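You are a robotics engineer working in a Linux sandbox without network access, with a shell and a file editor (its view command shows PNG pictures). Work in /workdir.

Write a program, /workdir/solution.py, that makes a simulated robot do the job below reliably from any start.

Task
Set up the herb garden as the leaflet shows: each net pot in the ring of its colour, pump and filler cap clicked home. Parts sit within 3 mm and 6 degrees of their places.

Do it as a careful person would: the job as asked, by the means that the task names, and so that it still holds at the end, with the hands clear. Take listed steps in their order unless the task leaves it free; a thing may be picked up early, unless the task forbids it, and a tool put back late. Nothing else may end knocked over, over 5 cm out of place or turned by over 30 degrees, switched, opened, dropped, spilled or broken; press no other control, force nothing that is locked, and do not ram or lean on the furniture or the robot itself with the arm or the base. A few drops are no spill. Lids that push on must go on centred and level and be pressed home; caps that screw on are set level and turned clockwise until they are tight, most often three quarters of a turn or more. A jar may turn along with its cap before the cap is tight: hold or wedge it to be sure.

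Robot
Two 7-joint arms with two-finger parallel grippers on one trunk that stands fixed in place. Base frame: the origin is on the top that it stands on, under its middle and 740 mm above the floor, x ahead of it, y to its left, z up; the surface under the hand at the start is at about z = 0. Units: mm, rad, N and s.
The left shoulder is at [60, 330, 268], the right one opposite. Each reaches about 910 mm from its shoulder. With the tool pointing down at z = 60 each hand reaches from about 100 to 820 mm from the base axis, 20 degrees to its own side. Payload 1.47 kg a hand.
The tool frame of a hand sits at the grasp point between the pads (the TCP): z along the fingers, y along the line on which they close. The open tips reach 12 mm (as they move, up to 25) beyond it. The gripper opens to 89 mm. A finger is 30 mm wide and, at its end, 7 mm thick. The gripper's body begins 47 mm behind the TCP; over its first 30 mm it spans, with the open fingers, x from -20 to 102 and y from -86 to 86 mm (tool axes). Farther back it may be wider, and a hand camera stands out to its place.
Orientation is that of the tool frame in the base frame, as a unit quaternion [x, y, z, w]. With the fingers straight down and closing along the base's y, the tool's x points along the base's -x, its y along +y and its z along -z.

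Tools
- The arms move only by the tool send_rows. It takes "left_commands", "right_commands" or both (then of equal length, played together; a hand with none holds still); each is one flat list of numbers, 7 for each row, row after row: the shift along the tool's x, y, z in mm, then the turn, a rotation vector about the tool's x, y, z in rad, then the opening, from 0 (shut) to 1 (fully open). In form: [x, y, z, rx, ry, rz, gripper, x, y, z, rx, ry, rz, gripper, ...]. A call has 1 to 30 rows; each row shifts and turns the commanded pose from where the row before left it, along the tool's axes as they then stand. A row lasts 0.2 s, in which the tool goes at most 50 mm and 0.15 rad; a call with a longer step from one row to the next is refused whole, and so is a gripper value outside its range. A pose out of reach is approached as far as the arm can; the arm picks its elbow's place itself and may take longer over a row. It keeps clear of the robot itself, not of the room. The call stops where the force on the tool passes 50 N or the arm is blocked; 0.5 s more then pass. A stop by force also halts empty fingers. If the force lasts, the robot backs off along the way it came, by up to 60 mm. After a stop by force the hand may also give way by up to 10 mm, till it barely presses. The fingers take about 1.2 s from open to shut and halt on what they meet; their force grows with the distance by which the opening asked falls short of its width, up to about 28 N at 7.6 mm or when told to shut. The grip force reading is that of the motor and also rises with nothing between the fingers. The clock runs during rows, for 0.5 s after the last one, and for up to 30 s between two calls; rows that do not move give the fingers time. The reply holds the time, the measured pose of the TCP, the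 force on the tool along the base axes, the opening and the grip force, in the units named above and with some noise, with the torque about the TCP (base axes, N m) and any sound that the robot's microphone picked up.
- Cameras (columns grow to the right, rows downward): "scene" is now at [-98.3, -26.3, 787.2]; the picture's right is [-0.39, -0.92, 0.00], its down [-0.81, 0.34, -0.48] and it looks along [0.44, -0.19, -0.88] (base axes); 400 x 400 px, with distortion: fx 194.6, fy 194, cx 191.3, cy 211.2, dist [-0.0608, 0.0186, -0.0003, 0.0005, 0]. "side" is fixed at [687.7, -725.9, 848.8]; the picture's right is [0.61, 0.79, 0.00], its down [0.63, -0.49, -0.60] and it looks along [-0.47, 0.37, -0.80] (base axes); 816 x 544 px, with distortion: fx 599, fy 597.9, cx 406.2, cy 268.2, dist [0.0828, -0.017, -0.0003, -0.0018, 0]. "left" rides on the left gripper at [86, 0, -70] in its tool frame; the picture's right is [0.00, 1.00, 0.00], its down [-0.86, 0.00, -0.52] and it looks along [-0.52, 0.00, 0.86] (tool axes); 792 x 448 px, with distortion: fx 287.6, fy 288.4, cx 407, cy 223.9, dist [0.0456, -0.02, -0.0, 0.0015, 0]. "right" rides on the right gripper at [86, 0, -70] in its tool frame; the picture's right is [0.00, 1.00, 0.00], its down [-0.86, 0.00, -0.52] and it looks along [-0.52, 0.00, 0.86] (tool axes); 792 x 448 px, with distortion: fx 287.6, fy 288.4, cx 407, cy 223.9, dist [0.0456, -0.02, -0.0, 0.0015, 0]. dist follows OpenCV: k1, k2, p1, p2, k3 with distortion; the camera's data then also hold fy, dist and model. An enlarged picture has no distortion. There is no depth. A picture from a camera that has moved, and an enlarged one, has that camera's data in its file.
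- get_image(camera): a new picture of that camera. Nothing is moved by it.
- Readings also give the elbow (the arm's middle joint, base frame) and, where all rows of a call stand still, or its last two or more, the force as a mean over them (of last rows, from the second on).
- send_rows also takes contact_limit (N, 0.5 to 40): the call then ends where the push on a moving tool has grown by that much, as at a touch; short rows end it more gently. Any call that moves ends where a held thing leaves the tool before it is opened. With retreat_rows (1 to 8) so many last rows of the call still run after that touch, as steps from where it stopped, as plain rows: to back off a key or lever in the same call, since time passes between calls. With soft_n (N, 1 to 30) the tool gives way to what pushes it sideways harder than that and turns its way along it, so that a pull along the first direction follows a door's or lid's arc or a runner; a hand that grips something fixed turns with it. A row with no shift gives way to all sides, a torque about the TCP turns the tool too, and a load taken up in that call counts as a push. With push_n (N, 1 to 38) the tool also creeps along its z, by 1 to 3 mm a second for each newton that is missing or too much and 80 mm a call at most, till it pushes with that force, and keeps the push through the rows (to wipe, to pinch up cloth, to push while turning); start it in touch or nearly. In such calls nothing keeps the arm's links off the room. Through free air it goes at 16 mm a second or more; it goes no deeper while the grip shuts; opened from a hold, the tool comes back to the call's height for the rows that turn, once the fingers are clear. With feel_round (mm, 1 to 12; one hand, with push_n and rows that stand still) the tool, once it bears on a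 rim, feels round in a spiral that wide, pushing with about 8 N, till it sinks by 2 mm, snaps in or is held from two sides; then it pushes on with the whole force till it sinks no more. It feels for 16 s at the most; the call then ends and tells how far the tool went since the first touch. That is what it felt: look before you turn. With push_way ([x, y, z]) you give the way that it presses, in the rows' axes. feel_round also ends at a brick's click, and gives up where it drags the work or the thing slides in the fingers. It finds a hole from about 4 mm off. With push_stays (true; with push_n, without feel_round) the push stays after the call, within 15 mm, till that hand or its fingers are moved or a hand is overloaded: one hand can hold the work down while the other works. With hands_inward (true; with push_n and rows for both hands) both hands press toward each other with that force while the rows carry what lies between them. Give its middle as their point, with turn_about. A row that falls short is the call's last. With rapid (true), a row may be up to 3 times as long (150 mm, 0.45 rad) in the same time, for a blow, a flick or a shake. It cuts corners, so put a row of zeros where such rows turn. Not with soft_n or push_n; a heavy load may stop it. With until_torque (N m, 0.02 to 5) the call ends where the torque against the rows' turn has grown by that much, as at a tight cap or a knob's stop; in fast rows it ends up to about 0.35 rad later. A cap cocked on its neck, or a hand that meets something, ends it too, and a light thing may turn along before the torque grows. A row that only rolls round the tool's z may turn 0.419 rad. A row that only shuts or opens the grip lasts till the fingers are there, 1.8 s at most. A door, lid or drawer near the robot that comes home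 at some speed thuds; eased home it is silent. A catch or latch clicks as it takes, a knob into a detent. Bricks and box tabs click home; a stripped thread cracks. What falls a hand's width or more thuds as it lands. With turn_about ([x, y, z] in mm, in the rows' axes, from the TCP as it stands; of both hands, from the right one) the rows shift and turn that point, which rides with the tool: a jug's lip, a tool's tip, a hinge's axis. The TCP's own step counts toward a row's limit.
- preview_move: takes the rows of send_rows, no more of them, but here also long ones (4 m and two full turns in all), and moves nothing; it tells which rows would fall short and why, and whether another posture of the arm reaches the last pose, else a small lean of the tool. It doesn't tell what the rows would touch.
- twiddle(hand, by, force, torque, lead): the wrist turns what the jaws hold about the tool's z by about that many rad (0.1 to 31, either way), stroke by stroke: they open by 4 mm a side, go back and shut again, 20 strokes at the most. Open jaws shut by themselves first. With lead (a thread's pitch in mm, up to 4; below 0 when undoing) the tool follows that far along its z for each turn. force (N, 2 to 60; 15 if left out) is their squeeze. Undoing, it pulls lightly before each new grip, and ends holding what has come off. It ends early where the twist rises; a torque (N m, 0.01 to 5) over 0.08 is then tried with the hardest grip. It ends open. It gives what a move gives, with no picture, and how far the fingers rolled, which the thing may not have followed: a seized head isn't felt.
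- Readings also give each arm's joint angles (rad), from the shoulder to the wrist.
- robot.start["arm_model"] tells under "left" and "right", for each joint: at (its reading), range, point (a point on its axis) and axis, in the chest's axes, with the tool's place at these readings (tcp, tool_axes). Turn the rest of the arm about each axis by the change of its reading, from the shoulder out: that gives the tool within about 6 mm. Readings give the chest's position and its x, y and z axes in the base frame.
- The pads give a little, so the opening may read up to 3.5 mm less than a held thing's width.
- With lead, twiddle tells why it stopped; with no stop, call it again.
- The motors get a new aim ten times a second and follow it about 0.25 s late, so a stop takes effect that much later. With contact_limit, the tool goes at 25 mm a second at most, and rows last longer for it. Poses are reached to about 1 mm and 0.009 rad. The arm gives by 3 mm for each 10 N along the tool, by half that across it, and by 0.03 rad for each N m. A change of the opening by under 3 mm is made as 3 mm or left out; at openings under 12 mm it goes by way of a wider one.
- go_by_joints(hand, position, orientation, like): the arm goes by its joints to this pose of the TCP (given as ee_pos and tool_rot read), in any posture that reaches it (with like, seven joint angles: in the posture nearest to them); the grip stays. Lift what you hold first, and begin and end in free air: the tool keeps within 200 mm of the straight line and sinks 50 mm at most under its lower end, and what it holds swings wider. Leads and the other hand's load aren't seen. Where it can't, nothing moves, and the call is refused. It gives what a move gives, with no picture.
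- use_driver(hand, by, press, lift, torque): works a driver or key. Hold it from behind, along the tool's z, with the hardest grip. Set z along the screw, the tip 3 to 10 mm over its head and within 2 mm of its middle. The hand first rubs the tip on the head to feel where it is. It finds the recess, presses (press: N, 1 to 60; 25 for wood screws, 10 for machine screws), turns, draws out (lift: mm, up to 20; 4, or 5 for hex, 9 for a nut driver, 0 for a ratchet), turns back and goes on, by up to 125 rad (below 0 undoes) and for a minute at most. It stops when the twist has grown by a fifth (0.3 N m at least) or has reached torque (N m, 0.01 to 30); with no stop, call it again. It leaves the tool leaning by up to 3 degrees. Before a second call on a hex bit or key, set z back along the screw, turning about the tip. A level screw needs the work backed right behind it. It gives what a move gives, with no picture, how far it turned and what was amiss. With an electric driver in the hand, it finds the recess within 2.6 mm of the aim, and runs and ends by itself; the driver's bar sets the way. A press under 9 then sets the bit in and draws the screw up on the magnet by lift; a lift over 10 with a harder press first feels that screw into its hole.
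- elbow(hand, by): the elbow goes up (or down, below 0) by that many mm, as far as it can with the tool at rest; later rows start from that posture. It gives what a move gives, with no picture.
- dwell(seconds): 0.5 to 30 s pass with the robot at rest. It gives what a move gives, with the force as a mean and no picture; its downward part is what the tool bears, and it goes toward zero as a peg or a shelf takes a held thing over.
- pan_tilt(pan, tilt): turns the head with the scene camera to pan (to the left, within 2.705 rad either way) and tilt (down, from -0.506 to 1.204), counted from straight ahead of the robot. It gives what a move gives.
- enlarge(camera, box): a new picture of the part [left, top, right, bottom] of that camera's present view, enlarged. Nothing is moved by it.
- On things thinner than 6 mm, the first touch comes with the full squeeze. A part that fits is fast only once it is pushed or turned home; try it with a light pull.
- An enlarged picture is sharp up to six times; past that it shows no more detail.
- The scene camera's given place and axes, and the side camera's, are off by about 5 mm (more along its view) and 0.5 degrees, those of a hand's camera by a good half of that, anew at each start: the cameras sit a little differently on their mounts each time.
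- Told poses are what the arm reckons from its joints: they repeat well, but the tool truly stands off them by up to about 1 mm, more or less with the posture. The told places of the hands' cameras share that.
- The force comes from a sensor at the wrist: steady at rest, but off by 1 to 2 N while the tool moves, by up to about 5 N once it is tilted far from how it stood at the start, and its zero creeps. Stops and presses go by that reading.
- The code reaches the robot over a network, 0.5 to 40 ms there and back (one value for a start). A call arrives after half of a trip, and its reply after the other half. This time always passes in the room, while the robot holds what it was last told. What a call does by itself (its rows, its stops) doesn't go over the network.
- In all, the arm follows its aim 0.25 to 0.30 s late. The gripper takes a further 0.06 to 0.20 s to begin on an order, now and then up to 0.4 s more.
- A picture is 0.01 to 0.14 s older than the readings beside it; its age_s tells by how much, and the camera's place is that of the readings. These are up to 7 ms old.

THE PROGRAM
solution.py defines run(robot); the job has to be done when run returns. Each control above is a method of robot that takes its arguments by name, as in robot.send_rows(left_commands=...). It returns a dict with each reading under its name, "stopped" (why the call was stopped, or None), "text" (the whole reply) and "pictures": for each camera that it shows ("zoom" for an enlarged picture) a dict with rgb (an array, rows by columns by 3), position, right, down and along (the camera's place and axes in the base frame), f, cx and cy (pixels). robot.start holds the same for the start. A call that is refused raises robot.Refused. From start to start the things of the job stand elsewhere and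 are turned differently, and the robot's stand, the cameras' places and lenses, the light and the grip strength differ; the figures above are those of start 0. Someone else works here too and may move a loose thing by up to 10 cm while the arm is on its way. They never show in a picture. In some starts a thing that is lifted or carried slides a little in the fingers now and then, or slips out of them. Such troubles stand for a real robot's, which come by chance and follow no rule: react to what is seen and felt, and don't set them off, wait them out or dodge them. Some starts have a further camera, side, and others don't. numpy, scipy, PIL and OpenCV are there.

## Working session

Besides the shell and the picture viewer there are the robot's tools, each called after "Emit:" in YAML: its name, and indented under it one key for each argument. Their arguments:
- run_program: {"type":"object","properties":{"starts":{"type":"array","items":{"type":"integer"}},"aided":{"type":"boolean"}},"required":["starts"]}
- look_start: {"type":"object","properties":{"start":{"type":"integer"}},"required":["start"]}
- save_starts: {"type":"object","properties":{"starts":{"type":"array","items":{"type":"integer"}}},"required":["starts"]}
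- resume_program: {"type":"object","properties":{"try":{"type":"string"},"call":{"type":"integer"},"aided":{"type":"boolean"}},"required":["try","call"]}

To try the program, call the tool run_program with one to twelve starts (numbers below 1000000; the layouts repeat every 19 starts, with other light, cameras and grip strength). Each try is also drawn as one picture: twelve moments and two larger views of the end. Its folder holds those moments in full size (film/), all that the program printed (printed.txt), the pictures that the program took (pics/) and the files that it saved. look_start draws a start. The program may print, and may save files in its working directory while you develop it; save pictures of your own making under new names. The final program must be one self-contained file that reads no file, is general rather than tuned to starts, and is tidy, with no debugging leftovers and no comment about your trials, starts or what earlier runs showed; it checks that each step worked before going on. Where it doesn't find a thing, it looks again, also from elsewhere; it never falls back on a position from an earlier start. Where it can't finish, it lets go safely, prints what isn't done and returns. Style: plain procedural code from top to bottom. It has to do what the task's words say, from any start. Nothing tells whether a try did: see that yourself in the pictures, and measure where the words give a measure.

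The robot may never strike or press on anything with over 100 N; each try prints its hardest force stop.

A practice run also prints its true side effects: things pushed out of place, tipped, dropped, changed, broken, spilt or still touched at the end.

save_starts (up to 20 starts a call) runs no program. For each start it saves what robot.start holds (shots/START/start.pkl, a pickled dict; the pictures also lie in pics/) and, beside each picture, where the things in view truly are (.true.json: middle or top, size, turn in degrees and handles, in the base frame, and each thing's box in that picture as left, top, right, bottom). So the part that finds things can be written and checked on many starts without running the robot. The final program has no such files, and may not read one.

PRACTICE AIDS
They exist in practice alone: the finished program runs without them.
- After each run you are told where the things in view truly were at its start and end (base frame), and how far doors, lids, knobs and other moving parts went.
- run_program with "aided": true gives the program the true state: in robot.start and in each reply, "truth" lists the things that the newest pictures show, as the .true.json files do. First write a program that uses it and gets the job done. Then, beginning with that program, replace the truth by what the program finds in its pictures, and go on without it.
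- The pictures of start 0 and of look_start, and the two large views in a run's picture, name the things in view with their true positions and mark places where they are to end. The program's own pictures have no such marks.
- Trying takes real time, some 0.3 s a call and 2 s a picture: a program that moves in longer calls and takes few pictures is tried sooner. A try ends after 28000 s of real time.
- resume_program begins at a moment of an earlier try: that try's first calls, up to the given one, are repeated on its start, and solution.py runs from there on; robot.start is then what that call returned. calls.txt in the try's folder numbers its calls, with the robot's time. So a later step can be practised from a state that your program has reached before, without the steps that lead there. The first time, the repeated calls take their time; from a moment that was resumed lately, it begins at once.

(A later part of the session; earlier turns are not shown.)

```bash
cd /workdir && cat src/c_find.py src/d_move.py
```

```text
# ---------------------------------------------------------------- finding the parts

CELL = 2.0
PLAN_X, PLAN_Y = np.arange(-60, 700, CELL), np.arange(-820, 820, CELL)

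# Ranges of hue (degrees), saturation and value, once the tank has been made white.
COLOURS = {
    "green": [(95, 150, 0.4, 1, 0.04, 9)],
    "purple": [(250, 310, 0.4, 1, 0.03, 9)],
    "yellow": [(43, 72, 0.52, 1, 0.25, 9), (31, 43, 0.78, 1, 0.2, 9)],
    "orange": [(4, 33, 0.7, 1, 0.2, 9)],
    "red": [(-14, 8, 0.5, 1, 0.22, 9)],
    "brown": [(5, 28, 0.35, 0.92, 0.2, 0.56), (0, 35, 0.4, 1, 0.03, 0.2)],
    "blue": [(200, 240, 0.32, 1, 0.12, 9)],
    "black and blue": [(-30, 45, 0, 0.35, 0, 0.55), (180, 330, 0, 0.35, 0, 0.55), (-30, 330, 0, 0.8, 0, 0.16),
                       (200, 240, 0.32, 1, 0.12, 9)],
    "white": [(-30, 330, 0, 0.2, 0.68, 9), (180, 260, 0, 0.35, 0.95, 9)],
    "white and green": [(-30, 330, 0, 0.2, 0.68, 9), (180, 260, 0, 0.35, 0.95, 9), (95, 150, 0.3, 1, 0.4, 9)],
}
# How far each kind of part leans in the ways in which it can come to rest.
RESTS = {"float": (0, 1.57), "pump": (0, 1.57), "pot": (0, 1.38, np.pi), "plug": (0, 1.455, np.pi),
         "cap": (0, 1.57, np.pi), "lamp": (0, -0.35), "post": (1.57, 1.25, 0.9)}


def plan_point(index, z):
    return np.array([PLAN_X[index[0]], PLAN_Y[index[1]], z])


def plan_cells(points):
    """Column and row in the plan."""
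    return (points[..., 1::-1] - [PLAN_Y[0], PLAN_X[0]]) / CELL


def paint(image, outlines, value):
    for outline in outlines:
        cv2.fillConvexPoly(image, cv2.convexHull(np.clip(8 * outline, -1e6, 1e6).astype(np.int32)), value, shift=3)
    return image


def outlines_in(view, kind, pose):
    return [project(view, apply(pose, solid)) for solid in SHAPES[kind]["solids"]]


def from_above(view, image, z):
    """An image of the view redrawn on the level plane at height z, and the mask of what it covers."""
    lens = np.array([[view["f"], 0, view["centre"][0]], [0, view["f"], view["centre"][1]], [0, 0, 1]])
    to_pixels = lens @ inverse(camera(view))[:3] @ [[0, CELL, PLAN_X[0]], [CELL, 0, PLAN_Y[0]], [0, 0, z], [0, 0, 1]]
    free = paint(np.ones(image.shape[:2], np.float32), [project(view, box) for box in view["fingers"]], 0)
    flags = cv2.INTER_LINEAR | cv2.WARP_INVERSE_MAP
    drawn, covered = (cv2.warpPerspective(each, to_pixels, (len(PLAN_Y), len(PLAN_X)), flags=flags)
                      for each in (image, free))
    depth = np.add.outer(to_pixels[2, 1] * np.arange(len(PLAN_X)), to_pixels[2, 0] * np.arange(len(PLAN_Y)))
    return drawn, cv2.erode(covered, np.ones((3, 3))) * (depth + to_pixels[2, 2] > 0) > 0.99


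def peaks(scores, least, apart, most):
    """The indices of the highest scores that lie some way apart."""
    scores, found = scores.astype(np.float32), []
    while len(found) < most and scores.max() > least:
        found.append(np.unravel_index(scores.argmax(), scores.shape))
        cv2.circle(scores, (int(found[-1][1]), int(found[-1][0])), int(apart / CELL), -1, -1)
    return found


def colours_at(views, points, blockers):
    colours = []
    for view in views:
        columns, rows = project(view, points[in_sight(view, points, blockers)]).astype(int).T
        colours += list(view["smooth"][rows, columns])
    return np.reshape(colours, (-1, 3))


def white_point(views, tank):
    """The colour of the tank's floor where it is brightest without being overexposed."""
    floor = apply(tank, grid(np.arange(-50, 51, 10), np.arange(-110, 111, 10), [FLOOR_Z + 0.1]))
    colours = colours_at(views, floor, [("tank", tank)])
    colours = colours[np.argsort(colours.max(1) % 250)[-len(colours) // 10:]]
    return np.median(colours / colours.mean(1, keepdims=True), 0).astype(np.float32) ** 0.85


def disc(diameter):
    return cv2.getStructuringElement(cv2.MORPH_ELLIPSE, (int(diameter / CELL) | 1,) * 2)


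def map_table(views, tank):
    """Makes masks of the plan: where the table is, where it is bare and where boards lie on it."""
    around = apply(tank, grid([-80, 110, 130, 150], np.arange(-120, 121, 10)))
    votes = seen = 0
    for hand in HANDS:
        own = [view for view in views if view["hand"] == hand]
        colour = np.median(unit(colours_at(own, around, [("tank", tank)])), 0)
        for view in own:
            alike = np.linalg.norm(unit(view["smooth"]) - colour, axis=2) < 0.06
            drawn, covered = from_above(view, alike.astype(np.float32), 0)
            votes, seen = votes + drawn * covered, seen + covered
    state.bare = cv2.morphologyEx((votes > 0.6 * seen).astype(np.uint8), cv2.MORPH_OPEN, disc(30))
    table = paint(state.bare.copy(), [np.argwhere(state.bare)[:, ::-1]], 1)
    state.table = cv2.erode(table, disc(40), borderValue=0)
    state.boards = cv2.morphologyEx(table - state.bare, cv2.MORPH_OPEN, disc(90))


def colour_mask(view, colour):
    if "hsv" not in view:
        balanced = view["smooth"] / state.white[view["hand"]] / 255
        hue, saturation, value = cv2.split(cv2.cvtColor(balanced, cv2.COLOR_RGB2HSV))
        view["hsv"] = cv2.merge([(hue + 30) % 360 - 30, saturation, value])
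    return np.any([cv2.inRange(view["hsv"], limits[::2], limits[1::2]) for limits in COLOURS[colour]], 0)


def colour_plans(views, colour, z, blockers):
    """For each view, a plan that is positive where the colour is, negative where it is not and 0 where unknown."""
    plans = []
    for view in views:
        image = np.where(colour_mask(view, colour), 1, -0.7).astype(np.float32)
        for kind, pose in blockers:
            if in_sight(view, apply(pose, SHAPES[kind]["points"][::10])).any():
                paint(image, outlines_in(view, kind, pose), 0)
        plans.append(np.multiply(*from_above(view, image, z)))
    return np.array(plans)


def colour_share(kind, colour, pose, views, blockers):
    """The share of a part's silhouettes that has its colour."""
    inside = matching = 0
    for view in views:
        points = apply(pose, SHAPES[kind]["inside"])
        columns, rows = project(view, points[in_sight(view, points, blockers)]).round().astype(int).T
        if len(rows):
            inside, matching = inside + len(rows), matching + colour_mask(view, colour)[rows, columns].sum()
    return matching / (inside + 5)


def resting(kind, spot, leaning, turn):
    """The pose of a part that rests with its middle over a spot of the ground."""
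    axes = about_z(turn) @ about_y(leaning)
    return frame(spot - [*(axes @ SHAPES[kind]["middle"])[:2], (SHAPES[kind]["corners"] @ axes[2]).min()], axes)


def silhouette_match(kind, pose, views, plans, index, z, reach):
    """Shifts a pose, by up to reach cells, to where its silhouettes cover most of the colour; gives score and pose."""
    half = int(np.ptp(SHAPES[kind]["corners"], axis=0).max() / 2 / CELL) + 14
    size, total = 2 * (half + reach) + 1, 0
    for view, plan in zip(views, plans):
        eye = camera(view)[:3, 3]
        rays = [apply(pose, solid) - eye for solid in SHAPES[kind]["solids"]]
        outlines = [plan_cells(eye + ray * (z - eye[2]) / ray[:, 2:]) - index[::-1] + half for ray in rays]
        stencil = paint(np.zeros((2 * half + 1,) * 2, np.float32), outlines, 1)
        window = cv2.getRectSubPix(plan, (size, size), (float(index[1]), float(index[0])))
        total = total + cv2.matchTemplate(window, stencil, cv2.TM_CCORR) / len(views)
    shift = CELL * (np.array(np.unravel_index(total.argmax(), total.shape)) - reach)
    return total.max(), shifted(pose, [*shift, 0])


def colour_guesses(kind, colour, views, ground, leanings, area, blockers):
    """For each patch of a part's colour, the score and the pose that explain it best at each leaning."""
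    z, large = ground + 18, kind in ("lamp", "post")
    plans = colour_plans(views, colour, z, blockers)
    marks = colour_plans(views, colour.split()[-1], z, blockers) if " " in colour else plans
    share, marked = ((each > 0).sum(0) / ((each != 0).sum(0) + 1.0) for each in (plans, marks))
    patches = np.sqrt(cv2.GaussianBlur(share, (0, 0), 5) * (cv2.GaussianBlur(marked, (0, 0), 3) + 0.05))
    guesses = []
    for index in peaks(patches * area, 0.1, 110 if large else 30, 5):
        seeing = [k for k, plan in enumerate(plans)
                  if np.abs(cv2.getRectSubPix(plan, (9, 9), (float(index[1]), float(index[0])))).mean() > 0.1]
        for leaning in leanings if seeing else ():
            turns = np.radians(np.arange(0, 360, 8 if large else 20 if 0 < leaning < 3 else 360))
            matches = [silhouette_match(kind, resting(kind, plan_point(index, ground), leaning, turn),
                                        [views[k] for k in seeing], plans[seeing], index, z, 55 if large else 12)
                       for turn in turns]
            for ends in ([matches] if len(turns) == 1 else opposite_ends(matches)):
                guesses.append(max(ends, key=lambda match: match[0]))
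    return guesses


def opposite_ends(matches):
    """Splits matches at evenly spaced turns into those near the best one and those that face the other way."""
    best, count = int(np.argmax([score for score, _ in matches])), len(matches)
    return [[matches[(best + side + k) % count] for k in (-1, 0, 1)] for side in (0, count // 2)]


def outline_guesses(kind, views, rest, z, turns, area, most):
    """Poses, shifted and turned from a pose of rest, whose level edges at height z match those seen from above."""
    field, count = 0, 0.3
    for view in views:
        drawn, covered = from_above(view, view["smooth"], z)
        gx, gy = (cv2.Sobel(drawn, -1, *order, scale=1 / 8) for order in ((0, 1), (1, 0)))
        xx, yy, xy = (gx * gx).sum(2), (gy * gy).sum(2), (gx * gy).sum(2)
        field = field + covered[..., None] * np.dstack([xx - yy, 2 * xy]) / (xx + yy + 9)[..., None]
        count = count + covered
    field = cv2.GaussianBlur((field / count[..., None]).astype(np.float32), (0, 0), 0.7)
    points, ways = apply(rest, SHAPES[kind]["points"]), SHAPES[kind]["ways"] @ rest[:3, :3].T
    level = (np.abs(points[:, 2] - z) < 4) & (np.abs(ways[:, 2]) < 0.1)
    half = int(np.linalg.norm(points[level, :2], axis=1).max() / CELL) + 2
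    scores = []
    for turn in turns:
        cells = np.rint(points[level] @ about_z(turn).T / CELL).astype(int)[:, :2] + half
        doubled = 2 * (np.arctan2(ways[level, 1], ways[level, 0]) + turn)
        stencil = np.zeros((2 * half + 1, 2 * half + 1, 2), np.float32)
        np.add.at(stencil, tuple(cells.T), -np.column_stack([np.cos(doubled), np.sin(doubled)]) / level.sum())
        scores.append(sum(cv2.filter2D(field[..., k], -1, stencil[..., k], borderType=cv2.BORDER_CONSTANT)
                          for k in range(2)))
    scores = np.array(scores)
    return [frame(plan_point(index, 0), about_z(turns[scores[(slice(None), *index)].argmax()])) @ rest
            for index in peaks(scores.max(0) * area, 0.1, 20, most)]


# ---------------------------------------------------------------- moving

def tool_pose(hand):
    return frame(state.reading[hand + "_ee_pos"], Rotation.from_quat(state.reading[hand + "_tool_rot"]).as_matrix())


def jaw_width(hand):
    return state.reading[hand + "_gripper_width"]


def pointing_down(position, yaw, pitch=0.0):
    """A tool pose; at yaw 0 the camera is on the robot's side of the fingers."""
    return frame(position, about_z(yaw) @ about_y(pitch) @ DOWN)


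def polar(hand, pose):
    """Radius, azimuth and height round the hand's shoulder, the wrist's roll and the tool's lean (two numbers)."""
    x, y = pose[:2, 3] - SHOULDER[hand]
    azimuth, tilt = np.arctan2(y, x), turn_between(-UP, pose[:3, 2])
    roll = wrap(heading(rot(-tilt) @ pose[:3, :3] @ DOWN) - azimuth - np.pi)
    return np.array([np.hypot(x, y), azimuth, pose[2, 3], roll, *(about_z(-azimuth) @ tilt)[:2]])


def from_polar(hand, place):
    radius, azimuth, z, roll, *tilt = place
    x, y = SHOULDER[hand] + radius * np.array([np.cos(azimuth), np.sin(azimuth)])
    return frame((x, y, z), about_z(azimuth) @ rot([*tilt, 0]) @ about_z(roll + np.pi) @ DOWN)


def upright(hand, pose):
    """The nearest pose in easy reach with the fingers straight down."""
    radius, azimuth, z, roll, *_ = polar(hand, pose)
    return from_polar(hand, (np.clip(radius, 260, 600), azimuth, z, roll, 0, 0))


def arc(hand, start, goal, step=40.0, turn=0.135):
    """Poses on a way round the shoulder, on which the wrist never rolls through its stop."""
    first = polar(hand, start)
    span = polar(hand, goal) - first
    length = np.linalg.norm([span[0], span[1] * (first[0] + max(span[0], 0)), span[2]])
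    leaning = np.linalg.norm([first[4:], first[4:] + span[4:]], axis=1).max()
    angle = np.hypot(span[1] + span[3], np.linalg.norm(span[4:])) + leaning * min(abs(span[1]), abs(span[3]))
    count = int(max(length / step, angle / turn)) + 1
    return [from_polar(hand, first + span * k / count) for k in range(1, count + 1)]


def line(start, goal, step=40.0):
    shift, turn = goal[:3, 3] - start[:3, 3], rotvec(goal @ inverse(start))
    count = int(max(np.linalg.norm(shift) / step, np.linalg.norm(turn) / 0.135)) + 1
    return [frame(start[:3, 3] + shift * k / count, rot(turn * k / count) @ start[:3, :3])
            for k in range(1, count + 1)]


def commands(hand, poses):
    steps = [inverse(a) @ b for a, b in zip([state.aim[hand], *poses], poses)]
    return {hand + "_commands": [float(x) for step in steps for x in (*step[:3, 3], *rotvec(step), state.opening[hand])]}


def play(hand, poses, **options):
    """Takes the tool through the poses; returns why it was stopped, if it was."""
    for first in range(0, len(poses), 30):
        batch = poses[first:first + 30]
        state.reading = state.robot.send_rows(**commands(hand, batch), **options)
        state.snapped |= bool(re.search("heard:.*(snap|click)", state.reading["text"]))
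        miss = inverse(batch[-1]) @ tool_pose(hand)
        far = np.linalg.norm(miss[:3, 3]) > 2 or np.linalg.norm(rotvec(miss)) > 0.02
        share = 1.0 if far or state.reading["stopped"] else 0.3
        state.aim[hand] = batch[-1] @ frame(share * miss[:3, 3], rot(share * rotvec(miss)))
        if state.held and "left the tool" in (state.reading["stopped"] or ""):
            raise Trouble(f"the {state.held.part.name} has slipped out")
        if state.reading["stopped"]:
            return state.reading["stopped"]
    return None


def follow(hand, poses):
    """Takes the tool through the poses and makes sure that it has arrived."""
    goal = poses[-1]
    for _ in range(3):
        stopped = play(hand, [*poses, goal])
        miss = inverse(goal) @ tool_pose(hand)
        distance, angle = np.linalg.norm(miss[:3, 3]), np.linalg.norm(rotvec(miss))
        if stopped or distance > 25 or angle > 0.15:
            break
        if distance < 2 and angle < 0.02:
            return
        poses = line(state.aim[hand], goal)
    raise Trouble(f"the {hand} hand did not arrive ({stopped or 'out of reach'})")


def in_reach(hand, *goals, skip=0):
    """Whether the arm can go to each of the goals in turn; the ways to the first skip of them do not count."""
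    poses, counted = [state.aim[hand]], 1
    for k, goal in enumerate(goals):
        poses += arc(hand, poses[-1], goal, 150, 0.6)
        counted = len(poses) - 1 if k < skip else counted
    chosen = np.unique(np.linspace(1, len(poses) - 1, 30).round().astype(int))
    try:
        text = state.robot.preview_move(**commands(hand, [poses[k] for k in chosen]))["text"]
    except state.robot.Refused:
        return False
    if "fall short" not in text:
        return True
    rows = re.findall(r"\d+", text.split("fall short")[1].split("(")[0])
    return bool(rows) and all(chosen[int(row) - 1] < counted for row in rows)


def set_jaws(hand, width):
    state.opening[hand] = float(np.clip(width / FULL_WIDTH, 0, 1))
    play(hand, [state.aim[hand]] * 2)


def at_height(pose, z):
    return shifted(pose, (z - pose[2, 3]) * UP)
```

```bash
cd /workdir && cat src/e_world.py src/f_plan.py
```

```text
# ---------------------------------------------------------------- what stands where

ROUND = ("float", "pump", "pot", "plug", "dome", "cap")


def scenery(*apart_from):
    """Kind and pose of all that is known to stand on the table."""
    return state.fixtures + [(part.kind, part.pose) for part in state.parts.values()
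                             if part.pose is not None and part.name not in [each.name for each in apart_from]]


def goal_of(part):
    return state.parts[part.base].pose @ part.seat


def lose(part):
    """Notes that a part has to be looked for, round the place where it was."""
    part.pose, part.last_pose, part.done = None, part.pose, False


def move_assembly(pose):
    """Notes a new pose of the tank; all that is fitted to it goes along."""
    change = pose @ inverse(state.parts["tank"].pose)
    for part in state.parts.values():
        if part.done or part.kind == "tank":
            part.pose = change @ part.pose


def take_view(hand, points=None):
    """Enlarges the part of the hand camera's picture that holds the points, or else all that is above the fingers."""
    lens = state.robot.start["pictures"][hand]
    size, centre = np.array(lens["rgb"].shape[1::-1]), np.array([lens["cx"], lens["cy"]])
    if points is None:
        spot, half = centre * [1, 0], 0.31 * size
    else:
        local = apply(inverse(tool_pose(hand) @ state.camera_on_tool[hand] @ state.mount[hand]), points)
        pixels = np.clip(centre + lens["f"] * local[:, :2] / np.maximum(local[:, 2:], 10), 0, size)
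        spot = (pixels.min(0) + pixels.max(0)) / 2
        half = size / 2 * np.clip(1.1 * (np.ptp(pixels, axis=0) / size).max(), 0.3, 1)
    spot = np.clip(spot, half, size - half)
    box = [int(x) for x in (*(spot - half), *(spot + half))]
    return make_view(hand, state.robot.enlarge(camera=hand, box=box)["pictures"]["zoom"], jaw_width(hand))


def showing(views, kind, pose):
    least = 0.3 if len(views) > 1 else 0.12
    return [view for view in views if in_sight(view, apply(pose, SHAPES[kind]["points"][::3])).mean() > least]


def merit(part, pose, views, blockers):
    """How well the views bear out a pose: 0 if they do not."""
    support = edge_support(part.kind, pose, views, blockers)
    share = colour_share(part.kind, part.colour, pose, views, blockers) if part.colour else 1
    return support + share if support > 0.42 and share > 0.6 or support > 0.65 and share > 0.25 else 0


def measure(part, guess, views, shift, turn, rough=1):
    """Fits a part near a guess; gives the merit and the pose."""
    views = showing(views, part.kind, guess)
    if not views:
        return 0, guess
    blockers = in_the_way(part.kind, guess, views, scenery(part))
    turn = np.multiply(turn, (1, 1, part.kind not in ROUND))
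    pose = fit(part.kind, guess, views, doubt(shift, turn, turn_axes=guess), blockers, rough)
    return merit(part, pose, views, blockers), pose


def ground_levels(spot):
    """The heights of the level surfaces on which a thing may rest at a spot."""
    for name, floor in (("deck", 5), ("tank", FLOOR_Z)):
        pose = state.parts[name].pose
        if pose is not None and (np.abs(apply(inverse(pose), spot)[:2]) < (56, 126)).all():
            return [pose[2, 3] + floor]
    return [0, 8]


def settled(part, pose):
    """The pose made exactly upright and set down on the ground, where it nearly is so."""
    if lean(pose) < 0.06:
        pose = nudged(part.kind, pose, np.r_[0, 0, 0, turn_between(pose[:3, 2], UP)])
    foot = apply(pose, SHAPES[part.kind]["corners"])[:, 2].min()
    gap = min((level - foot for level in ground_levels(pose[:3, 3])), key=abs)
    return shifted(pose, gap * UP) if part.kind in ROUND and abs(gap) < 5 else pose


def guesses_for(part, views, area):
    """Rough poses of a part, each with the shift and the turns by which it may be off.

    A part that has been lost may have fallen onto other things and may lean in any way.
    """
    kind, others, guesses, lost = part.kind, scenery(part), [], part.last_pose is not None
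    grounds = (4, 30, LEDGE_Z + 5, 85) if lost else (4,)
    if part.colour or kind == "post" and lost:
        known = [each for each in others if each[0] not in ("tank", "deck", "dome") or kind not in ROUND]
        leanings = RESTS[kind] + (0.4, 0.8, 1.15, 1.95, 2.35, 2.75) * (lost and kind in ROUND)
        scored = [each for ground in grounds
                  for each in colour_guesses(kind, part.colour or "white", views, ground, leanings, area, known)]
        off = (6, (0.1, 0.1, 0.06)) if kind not in ROUND else (4, (0.15, 0.15, 0)) if lost else (3, (0.12, 0.05, 0))
        guesses += [(pose, *off) for score, pose in sorted(scored, key=lambda each: -each[0])[:8 * len(grounds)]]
    if not part.colour:
        free = area.copy()
        for other, pose in others:
            if other not in ("tank", "deck", "rack"):
                paint(free, [plan_cells(apply(pose, solid)) for solid in SHAPES[other]["solids"]], 0)
        rise, top, turns, most, turn = {"deck": (16, 5, range(-180, 180, 4), 2, (0.005, 0.005, 0.03)),
                                        "post": (4, 170, range(-45, 45, 10), 8, (0.005, 0.005, 0.1)),
                                        "dome": (2, 34, [0], 6, 0.1)}[kind]
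        for foot in np.add(grounds, rise):
            guesses += [(pose, 3, turn) for pose in
                        outline_guesses(kind, views, frame(foot * UP), foot + top, np.radians(turns), free, most)]
    return guesses


def search(part, views, area, least=0):
    """Looks for a part in the views, within an area of the plan, and notes where it is."""
    guesses = guesses_for(part, views, area)
    guesses += [(goal_of(each), 3, 0.05) for each in state.parts.values() if each.kind == part.kind and each.base
                and (each.base == "tank" or state.parts[each.base].done) and not each.done]
    found = [measure(part, guess, views, shift, turn, rough=2) for guess, shift, turn in guesses]
    taken = [middle(kind, pose) for kind, pose in scenery(part) if kind == part.kind]
    found = [(score, pose) for score, pose in found
             if score > least and all(np.linalg.norm(middle(part.kind, pose) - spot) > 22 for spot in taken)]
    part.pose = settled(part, max(found, key=lambda each: each[0])[1]) if found else None
    return bool(found)


def find_tank(views):
    """The tank's pose, or None. Each view is judged by itself, as the cameras may not yet be calibrated."""
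    found = [(0.55, None)]
    for guess in outline_guesses("tank", views, frame(), RIM_Z, np.radians(range(-180, 180, 4)), state.table, 2):
        for pose in (guess, guess @ frame(axes=about_z(np.pi))):
            seeing = showing(views, "tank", pose)
            pose = fit("tank", pose, seeing, doubt((3, 3, 0), (0, 0, 0.03)), rough=2)
            supports = [edge_support("tank", fit("tank", pose, [view], doubt((3, 3, 4), (0, 0, 0.01))), [view])
                        for view in seeing]
            found.append((sum(supports) / (len(supports) + 0.2), pose))
    return max(found, key=lambda each: each[0])[1]


def ring_colours(views):
    """The colour of each of the deck's rings."""
    shares = np.zeros((4, 4))
    for view in views:
        for row, y in enumerate(RING_Y):
            points = apply(state.parts["deck"].pose, circle(23, 5, RING_X, y))
            columns, rows = project(view, points[in_sight(view, points)]).astype(int).T
            shares[row] += [colour_mask(view, colour)[rows, columns].sum() if len(rows) else 0
                            for colour in POT_COLOURS]
    return [POT_COLOURS[k] for k in linear_sum_assignment(shares, maximize=True)[1]]


# ---------------------------------------------------------------- keeping clear of things

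def obstacles(things):
    """Points on the surfaces of the boards and the things."""
    cells = np.argwhere(state.boards[::3, ::3]) * 3
    boards = np.column_stack([PLAN_X[cells[:, 0]], PLAN_Y[cells[:, 1]], np.full(len(cells), 8.0)])
    return np.vstack([boards] + [apply(pose, SHAPES[kind]["skin"]) for kind, pose in things])


def hand_boxes(width, widest=None):
    return finger_boxes(width, widest) + [np.add(box, (-5, 5) * 3) for box in BODY_BOXES + CAMERA_BOXES]


def clearance(pose, boxes, points):
    """The least distance, up to 30 mm, from boxes that ride on the tool to the points and to the table."""
    low, high = np.reshape(boxes, (-1, 3, 2)).transpose(2, 0, 1)
    gap = min(30, (apply(pose, (low + high) / 2)[:, 2] - (high - low) / 2 @ np.abs(pose[2, :3])).min())
    local = apply(inverse(pose), points)
    local = local[((local > low.min(0) - 30) & (local < high.max(0) + 30)).all(1)]
    for box_low, box_high in zip(low, high):
        outside = np.maximum(np.maximum(box_low - local, local - box_high), 0)
        gap = np.sqrt((outside * outside).sum(1).min(initial=max(gap, 0) ** 2))
    return gap


def routes(hand, start, goal):
    """Stations on ways up, across and down, ever higher, and also by way of upright poses."""
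    for z in np.arange(min(start[2, 3], goal[2, 3]), 426, 25):
        up, over = (at_height(pose, max(z, pose[2, 3])) for pose in (start, goal))
        yield [up, over]
        yield [up, upright(hand, up), upright(hand, over), over]
        yield [upright(hand, up), upright(hand, over)]


def travel(hand, goal):
    """Goes to a goal by the lowest route on which the hand and what it holds clear everything."""
    start, held = state.aim[hand], state.held if state.held and state.held.hand == hand else None
    boxes = hand_boxes(*sorted([jaw_width(hand), FULL_WIDTH * state.opening[hand]]))
    points = obstacles([(kind, pose) for kind, pose in (scenery(held.part) if held else scenery())
                        if kind not in ("column", "pole")])
    if held:
        for solid in SHAPES[held.part.kind]["solids"]:
            corners = apply(held.pose, solid)
            boxes.append(np.column_stack([corners.min(0), corners.max(0)]).ravel())
    first, last = (min(20, clearance(pose, boxes, points) - 3) for pose in (start, goal))
    for stations in routes(hand, start, goal):
        legs = [(a, b, need) for a, b, need in zip([start, *stations], [*stations, goal],
                                                   [first, *[20] * (len(stations) - 1), last])
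                if not np.allclose(a, b, atol=0.01)]
        if (all(clearance(pose, boxes, points) >= need for a, b, need in legs[::-1] for pose in [a, *arc(hand, a, b)])
                and in_reach(hand, *stations, goal)):
            return follow(hand, [pose for a, b, _ in legs for pose in [*arc(hand, a, b), b]][:-1] or [goal])
    raise Trouble(f"the {hand} hand has no free way")


def park(hand):
    goal = pointing_down((230, 600 * SIDE[hand], 380), np.pi)
    if np.linalg.norm(state.aim[hand][:3, 3] - goal[:3, 3]) > 10:
        travel(hand, goal)


def make_room(hand):
    """Sends the other hand out of the way."""
    park(HANDS[1 - HANDS.index(hand)])


# ---------------------------------------------------------------- looking round

SURVEY = ((280, 560, 380, 0), (280, 330, 380, 0), (260, 60, 380, 0),
          (410, 60, 380, 0.3), (410, 330, 380, 0.3), (410, 560, 380, 0.3))
SECOND_SURVEY = ((400, 670, 330, 0.15), (400, 450, 330, 0.15), (400, 190, 330, 0.15),
                 (230, 150, 300, -0.15), (320, 400, 300, -0.15), (200, 620, 300, -0.15))


def survey(stations):
    """Views of the whole table."""
    views = []
    for hand in HANDS:
        make_room(hand)
        for x, y, z, pitch in stations:
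            try:
                travel(hand, pointing_down((x, SIDE[hand] * y, z), np.pi, pitch))
                views.append(take_view(hand))
            except Trouble:
                continue
    return views


def viewpoint(hand, spot, roll, distance):
    """The tool pose from which the camera sees a spot just above the fingers."""
    pose = pointing_down((0, 0, 0), np.arctan2(*(spot[:2] - SHOULDER[hand])[::-1]) + np.pi + roll)
    return shifted(pose, spot - apply(pose @ state.camera_on_tool[hand], distance * unit(np.array([0, -0.2, 1]))))


def views_round(hand, spot, stations):
    """Views of a spot from above, each with a roll of the wrist and a distance."""
    views = []
    for roll, distance in stations:
        try:
            travel(hand, viewpoint(hand, spot, roll, distance))
            views.append(take_view(hand))
        except Trouble:
            continue
    return views


def nearer_hand(spot):
    return "left" if spot[1] > 0 else "right"


def look_at(part):
    """Brings a hand's camera over a part; gives the hand."""
    spot = middle(part.kind, part.pose)
    for hand in sorted(HANDS, key=lambda hand: np.linalg.norm(spot[:2] - SHOULDER[hand])):
        make_room(hand)
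        for roll in (0, 1, -1):
            try:
                travel(hand, viewpoint(hand, spot, roll, 230))
                return hand
            except Trouble:
                continue
    raise Trouble(f"no hand can look at the {part.name}")


def find_again(part):
    """Looks for a part round the place where it was, then over the whole table."""
    views, area = [], state.table
    for stations, least in ((None, 1.5), (SURVEY, 1.5), (SECOND_SURVEY, 0)):
        if stations:
            views, area = views + survey(stations), state.table
        elif part.last_pose is not None:
            spot = middle(part.kind, part.last_pose) * [1, 1, 0] + 30 * UP
            make_room(nearer_hand(spot))
            views = views_round(nearer_hand(spot), spot, ((-1.0, 400), (0.0, 400), (1.0, 400)))
            area = state.table * (np.hypot(PLAN_X[:, None] - spot[0], PLAN_Y - spot[1]) < 220)
        if part.kind != "tank":
            if views and search(part, views, area, least):
                return
        elif (pose := find_tank(views)) is not None:
            part.pose = part.last_pose
            return move_assembly(pose)
    raise Hopeless(f"the {part.name} is not to be seen")


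def get_bearings():
    """Finds the tank, calibrates the cameras on it and then finds everything else."""
    tank = state.parts["tank"]
    views = survey(SURVEY)
    tank.pose = find_tank(views)
    if tank.pose is None:
        views += survey(SECOND_SURVEY)
        tank.pose = find_tank(views)
    if tank.pose is None:
        raise Hopeless("the tank is not to be seen")
    state.white = {hand: white_point(views, tank.pose) for hand in HANDS}
    search(state.parts["post"], views, state.table)
    leaflet = tank.pose @ frame((208, 0, 0))
    state.fixtures.append(("leaflet", fit("leaflet", leaflet, views, doubt((10, 15, 0), (0, 0, 0.02)), rough=3)))
    for hand in HANDS[::-1]:
        make_room(hand)
        stations = [(roll, distance) for k, roll in enumerate((-2.3, -0.8, 0.8, 2.3))
                    for distance in (410, 190)[::(-1) ** k]]
        own = views_round(hand, apply(tank.pose, RIM_Z * UP), stations)
        own += showing([view for view in views if view["hand"] == hand], "tank", tank.pose)
        tank.pose = calibrate(hand, tank.pose, own)
        state.white[hand] = white_point(own, tank.pose)
    map_table(views, tank.pose)
    for stations in (None, SECOND_SURVEY):
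        missing = [part for part in state.parts.values() if part.pose is None or part.name == "post" and not stations]
        views += survey(stations) if missing and stations else []
        for part in missing:
            search(part, views, state.table)
    if state.parts["post"].pose is not None:
        state.fixtures.append(("rack", state.parts["post"].pose))
    if state.parts["deck"].pose is None:
        raise Hopeless("the deck is not to be seen")
    state.rings = ring_colours(views)


# ---------------------------------------------------------------- choosing how to hold a part

# Where the fingertips lie on each kind of part, and how wide it is there.
HOLDS = {"float": [((0, 0, 50), 6), ((0, 0, 10), 24)], "pump": [((0, 0, 12), 32), ((0, 0, 17), 32)],
         "pot": [((0, 0, 36), 42), ((0, 0, 31), 42)], "plug": [((0, 0, 44.5), 28.4), ((0, 0, 34), 28.4)],
         "dome": [((0, 0, 14), 50)], "cap": [((0, 0, 7.5), 24.8), ((0, 0, 11), 24.8)],
         "post": [((0, 0, 142), 16), ((0, 0, 115), 16), ((0, 0, 85), 16)],
         "deck": [((-44, 0, 11.5), 11.2)], "lamp": [((-17, 0, -13), 24.6)]}
BACK_OFF = 70.0
JAW_GAPS = (8.0, 4.0)
LEAST_ROOM = 1.2


def grips(kind, pitches):
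    """Ways to hold a part: the tool's pose on it and its width. With a positive pitch the camera is uppermost."""
    found = []
    for pitch, (rank, (point, width)) in product(pitches, enumerate(HOLDS[kind])):
        if kind == "deck":
            point = point + 15 * abs(pitch) * UP
        if kind == "post" and pitch > 0.6:
            point = np.add(point, (15 * abs(np.cos(pitch)) - 5.5, 0, 0))
        found += [SimpleNamespace(width=width, cost=4 * abs(pitch - pitches[0]) + 2 * rank,
                                  pose=backed_off(pointing_down(point, side, pitch), tip_reach(width)))
                  for side in {"deck": (np.pi / 2, -np.pi / 2), "lamp": (np.pi, 0)}.get(kind, (0,))]
    return found


def end_grips(kind):
    """Ways to hold a round part by its two ends."""
    length = np.ptp(SHAPES[kind]["corners"][:, 2])
    across = backed_off(pointing_down((-5, 0, length / 2), 0, np.pi / 2), tip_reach(length))
    return [SimpleNamespace(width=length, cost=0, pose=across @ frame(axes=about_z(roll)))
            for roll in (np.pi / 2, -np.pi / 2)]


def spun(kind, pose):
    """All the poses in which a part looks the same."""
    if kind in ROUND:
        pose = frame(pose[:3, 3], about_z(np.arctan2(pose[1, 2], pose[0, 2])) @ about_y(lean(pose)))
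    count = 24 if kind in ROUND else 4 if kind == "post" else 1
    ends = [pose, pose @ frame(170 * UP, about_y(np.pi))] if kind == "post" else [pose]
    return [end @ frame(axes=about_z(2 * np.pi * k / count)) for end in ends for k in range(count)]


def backed_off(pose, by=BACK_OFF):
    return pose @ frame(-by * UP)


def strain(hand, pose):
    """How awkward a tool pose is for the arm; infinite if it is not worth asking about."""
    radius, _, _, roll, _, inward = polar(hand, pose)
    wrist = apply(pose, -250 * UP)
    wrist_radius = np.linalg.norm(wrist[:2] - SHOULDER[hand])
    if (abs(roll) > 2.8 or pose[2, 2] > -0.15 or not 162 < wrist_radius < 700 or np.hypot(*wrist[:2]) < 90
            or any(np.allclose(pose, failed, atol=(0.1, 0.1, 0.1, 15)) for failed in state.failed[hand])):
        return np.inf
    cramped = max(0, 230 - min(radius, wrist_radius)) / 50
    return ((0.3 + cramped) * roll ** 2 + max(0, 220 - wrist_radius) / 15 + max(0, wrist_radius - 600) / 15
            + 5 * max(0, -inward - 0.3))


def jaw_gap(pose, width, points):
    """How wide the jaws can stand off a part on the way in or out, and the clearance that this leaves."""
    def room(gap):
        boxes, least = hand_boxes(width - 2, width + 2 * gap), 30
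        for by in (0, 12, 35, BACK_OFF):
            least = min(least, clearance(backed_off(pose, by), boxes, points)) if least > 0 else 0
        return least
    narrow = room(JAW_GAPS[1])
    return (JAW_GAPS[0] if narrow and room(JAW_GAPS[0]) >= min(narrow, 4) - 0.1 else JAW_GAPS[1]), narrow


def rated(hand, poses, width, points):
    """Those of the tool poses that keep clear of the points, each with its cost, the cheapest first."""
    result = []
    for pose in poses:
        cost = strain(hand, pose)
        if cost < np.inf:
            gap, room = jaw_gap(pose, width, points[np.linalg.norm(points - pose[:3, 3], axis=1) < 380])
            if room > LEAST_ROOM:
                result.append((cost + 12 / room + 2 * (gap < JAW_GAPS[0]), pose))
    return sorted(result, key=lambda each: each[0])


def first_in_reach(hand, choices):
    """The first of a few rated poses to which the hand can come and from which it can lift, or None."""
    for _, pose in choices[:4]:
        make_room(hand)
        if in_reach(hand, backed_off(pose), pose, shifted(pose, BACK_OFF * UP), skip=1):
            return pose
    return None


def best_pose(hand, poses, width, points):
    return first_in_reach(hand, rated(hand, poses, width, points))


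def free_spots(hand, part, points):
    """Spots of bare table with room round them, the more so beside tall things; the handiest come first."""
    size = SHAPES[part.kind]["radius"]
    bare = cv2.erode(state.bare * state.table, disc(2 * size + 10))[::15, ::15]
    spots = np.array([plan_point(15 * index, 0) for index in np.argwhere(bare)]).reshape(-1, 3)
    radii = np.linalg.norm(spots[:, :2] - SHOULDER[hand], axis=1)
    tall = points[points[:, 2] > 10][::4]
    room = np.array([(np.linalg.norm(tall[:, :2] - spot[:2], axis=1) - 0.4 * tall[:, 2]).min() for spot in spots]) - size
    cost = np.linalg.norm(spots - part.pose[:3, 3], axis=1) + np.abs(radii - 400) - 3 * np.minimum(room, 60)
    usable = (radii > 290) & (radii < 600) & (spots[:, 0] > 120) & (room > 12)
    return spots[usable][np.argsort(cost[usable])]


def ways_to(hand, kind, pose, grip, points):
    """The rated tool poses in which a grip meets a part at a pose."""
    return rated(hand, [each @ grip.pose for each in spun(kind, pose)], grip.width, points)


def stopover(hand, part, grip, leaning, points):
    """A pose on a free spot in which the grip can leave the part; if lying, so that it can be stood up from there."""
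    for spot in free_spots(hand, part, points)[:60]:
        towards = np.arctan2(*(SHOULDER[hand] - spot[:2])[::-1])
        for turn in (0, 0.8, -0.8, 1.6, -1.6) if leaning else (np.pi,):
            rest = resting(part.kind, spot, leaning, towards + turn)
            poses = [each @ grip.pose for each in spun(part.kind, rest)[::1 if leaning else 2]]
            choices = rated(hand, [pose for pose in poses if strain(hand, pose) < 2.5], grip.width, points)[:1]
            if choices and leaning:
                next_ways = [way for each in grips(part.kind, (1.1,)) for way in ways_to(hand, part.kind, rest, each, points)]
                choices = choices if any(cost < 8 for cost, _ in next_ways) else []
            pose = first_in_reach(hand, choices)
            if pose is not None:
                return pose @ inverse(grip.pose)
    return None


def stages(part):
    """What to try for a part, in turn: how it is to lean at a stopover (None: straight to its seat), and grips."""
    kind, slight = part.kind, (0, 0.25, -0.25, 0.45, -0.45)
    if kind == "post":
        return [(None, grips(kind, slight + (0.95, 1.1, 1.25))), (1.57, grips(kind, (1.57, 1.3, 1.85)))]
    if kind not in ROUND:
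        return [(None, grips(kind, slight)), (0, grips(kind, slight))]
    lying = np.pi / 2 if kind == "dome" else RESTS[kind][1]
    return [(None, grips(kind, (0,))),
            (0, grips(kind, (0, -0.3, 0.3, -0.5, -0.65) if lean(part.pose) < 0.6 else (0.8, 0.95, 1.1, 1.25))),
            (0, grips(kind, (0.5, 0.65, 1.35))),
            (lying, grips(kind, (1.4, -1.4, 1.7, -1.7, 2, -2, 2.4, -2.4))), (lying, end_grips(kind))]


def plan_move(part, to_try, ignoring=()):
    """Chooses hand, grip and tool pose for taking a part to its seat or to a stopover; None if there is no way."""
    points = obstacles(scenery(part, *ignoring))
    for leaning, some_grips in to_try:
        options = []
        for grip, hand in product(some_grips, HANDS):
            picks = ways_to(hand, part.kind, part.pose, grip, points)
            places = ways_to(hand, part.kind, goal_of(part), grip, points) if picks and leaning is None else [(0, None)]
            if picks and places:
                cost = picks[0][0] + places[0][0] + grip.cost + 1.5 * (state.aim[hand][2, 3] > 370)
                options.append((cost, hand, grip, picks, places))
        for _, hand, grip, picks, places in sorted(options, key=lambda option: option[0]):
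            pick = first_in_reach(hand, picks)
            if pick is None:
                continue
            onward = first_in_reach(hand, places) if leaning is None else stopover(hand, part, grip, leaning, points)
            if onward is not None:
                rest = None if leaning is None else onward
                return SimpleNamespace(part=part, hand=hand, grip=grip, pick=pick, rest=rest)
    return None


def plan_for(part):
    """The next move towards fitting a part: if it is hemmed in, that of a neighbour out of the way."""
    plan = plan_move(part, stages(part))
    if plan:
        return plan
    loose = [other for other in state.parts.values()
             if other is not part and other.kind in ROUND and other.pose is not None and not other.done]
    wish = plan_move(part, stages(part), ignoring=loose)
    for other in loose if wish else ():
        if jaw_gap(wish.pick, wish.grip.width, obstacles([(other.kind, other.pose)]))[1] <= LEAST_ROOM:
            plan = plan_move(other, stages(other)[1:])
            if plan:
                return plan
    raise Hopeless(f"no hand can get at the {part.name}")
```

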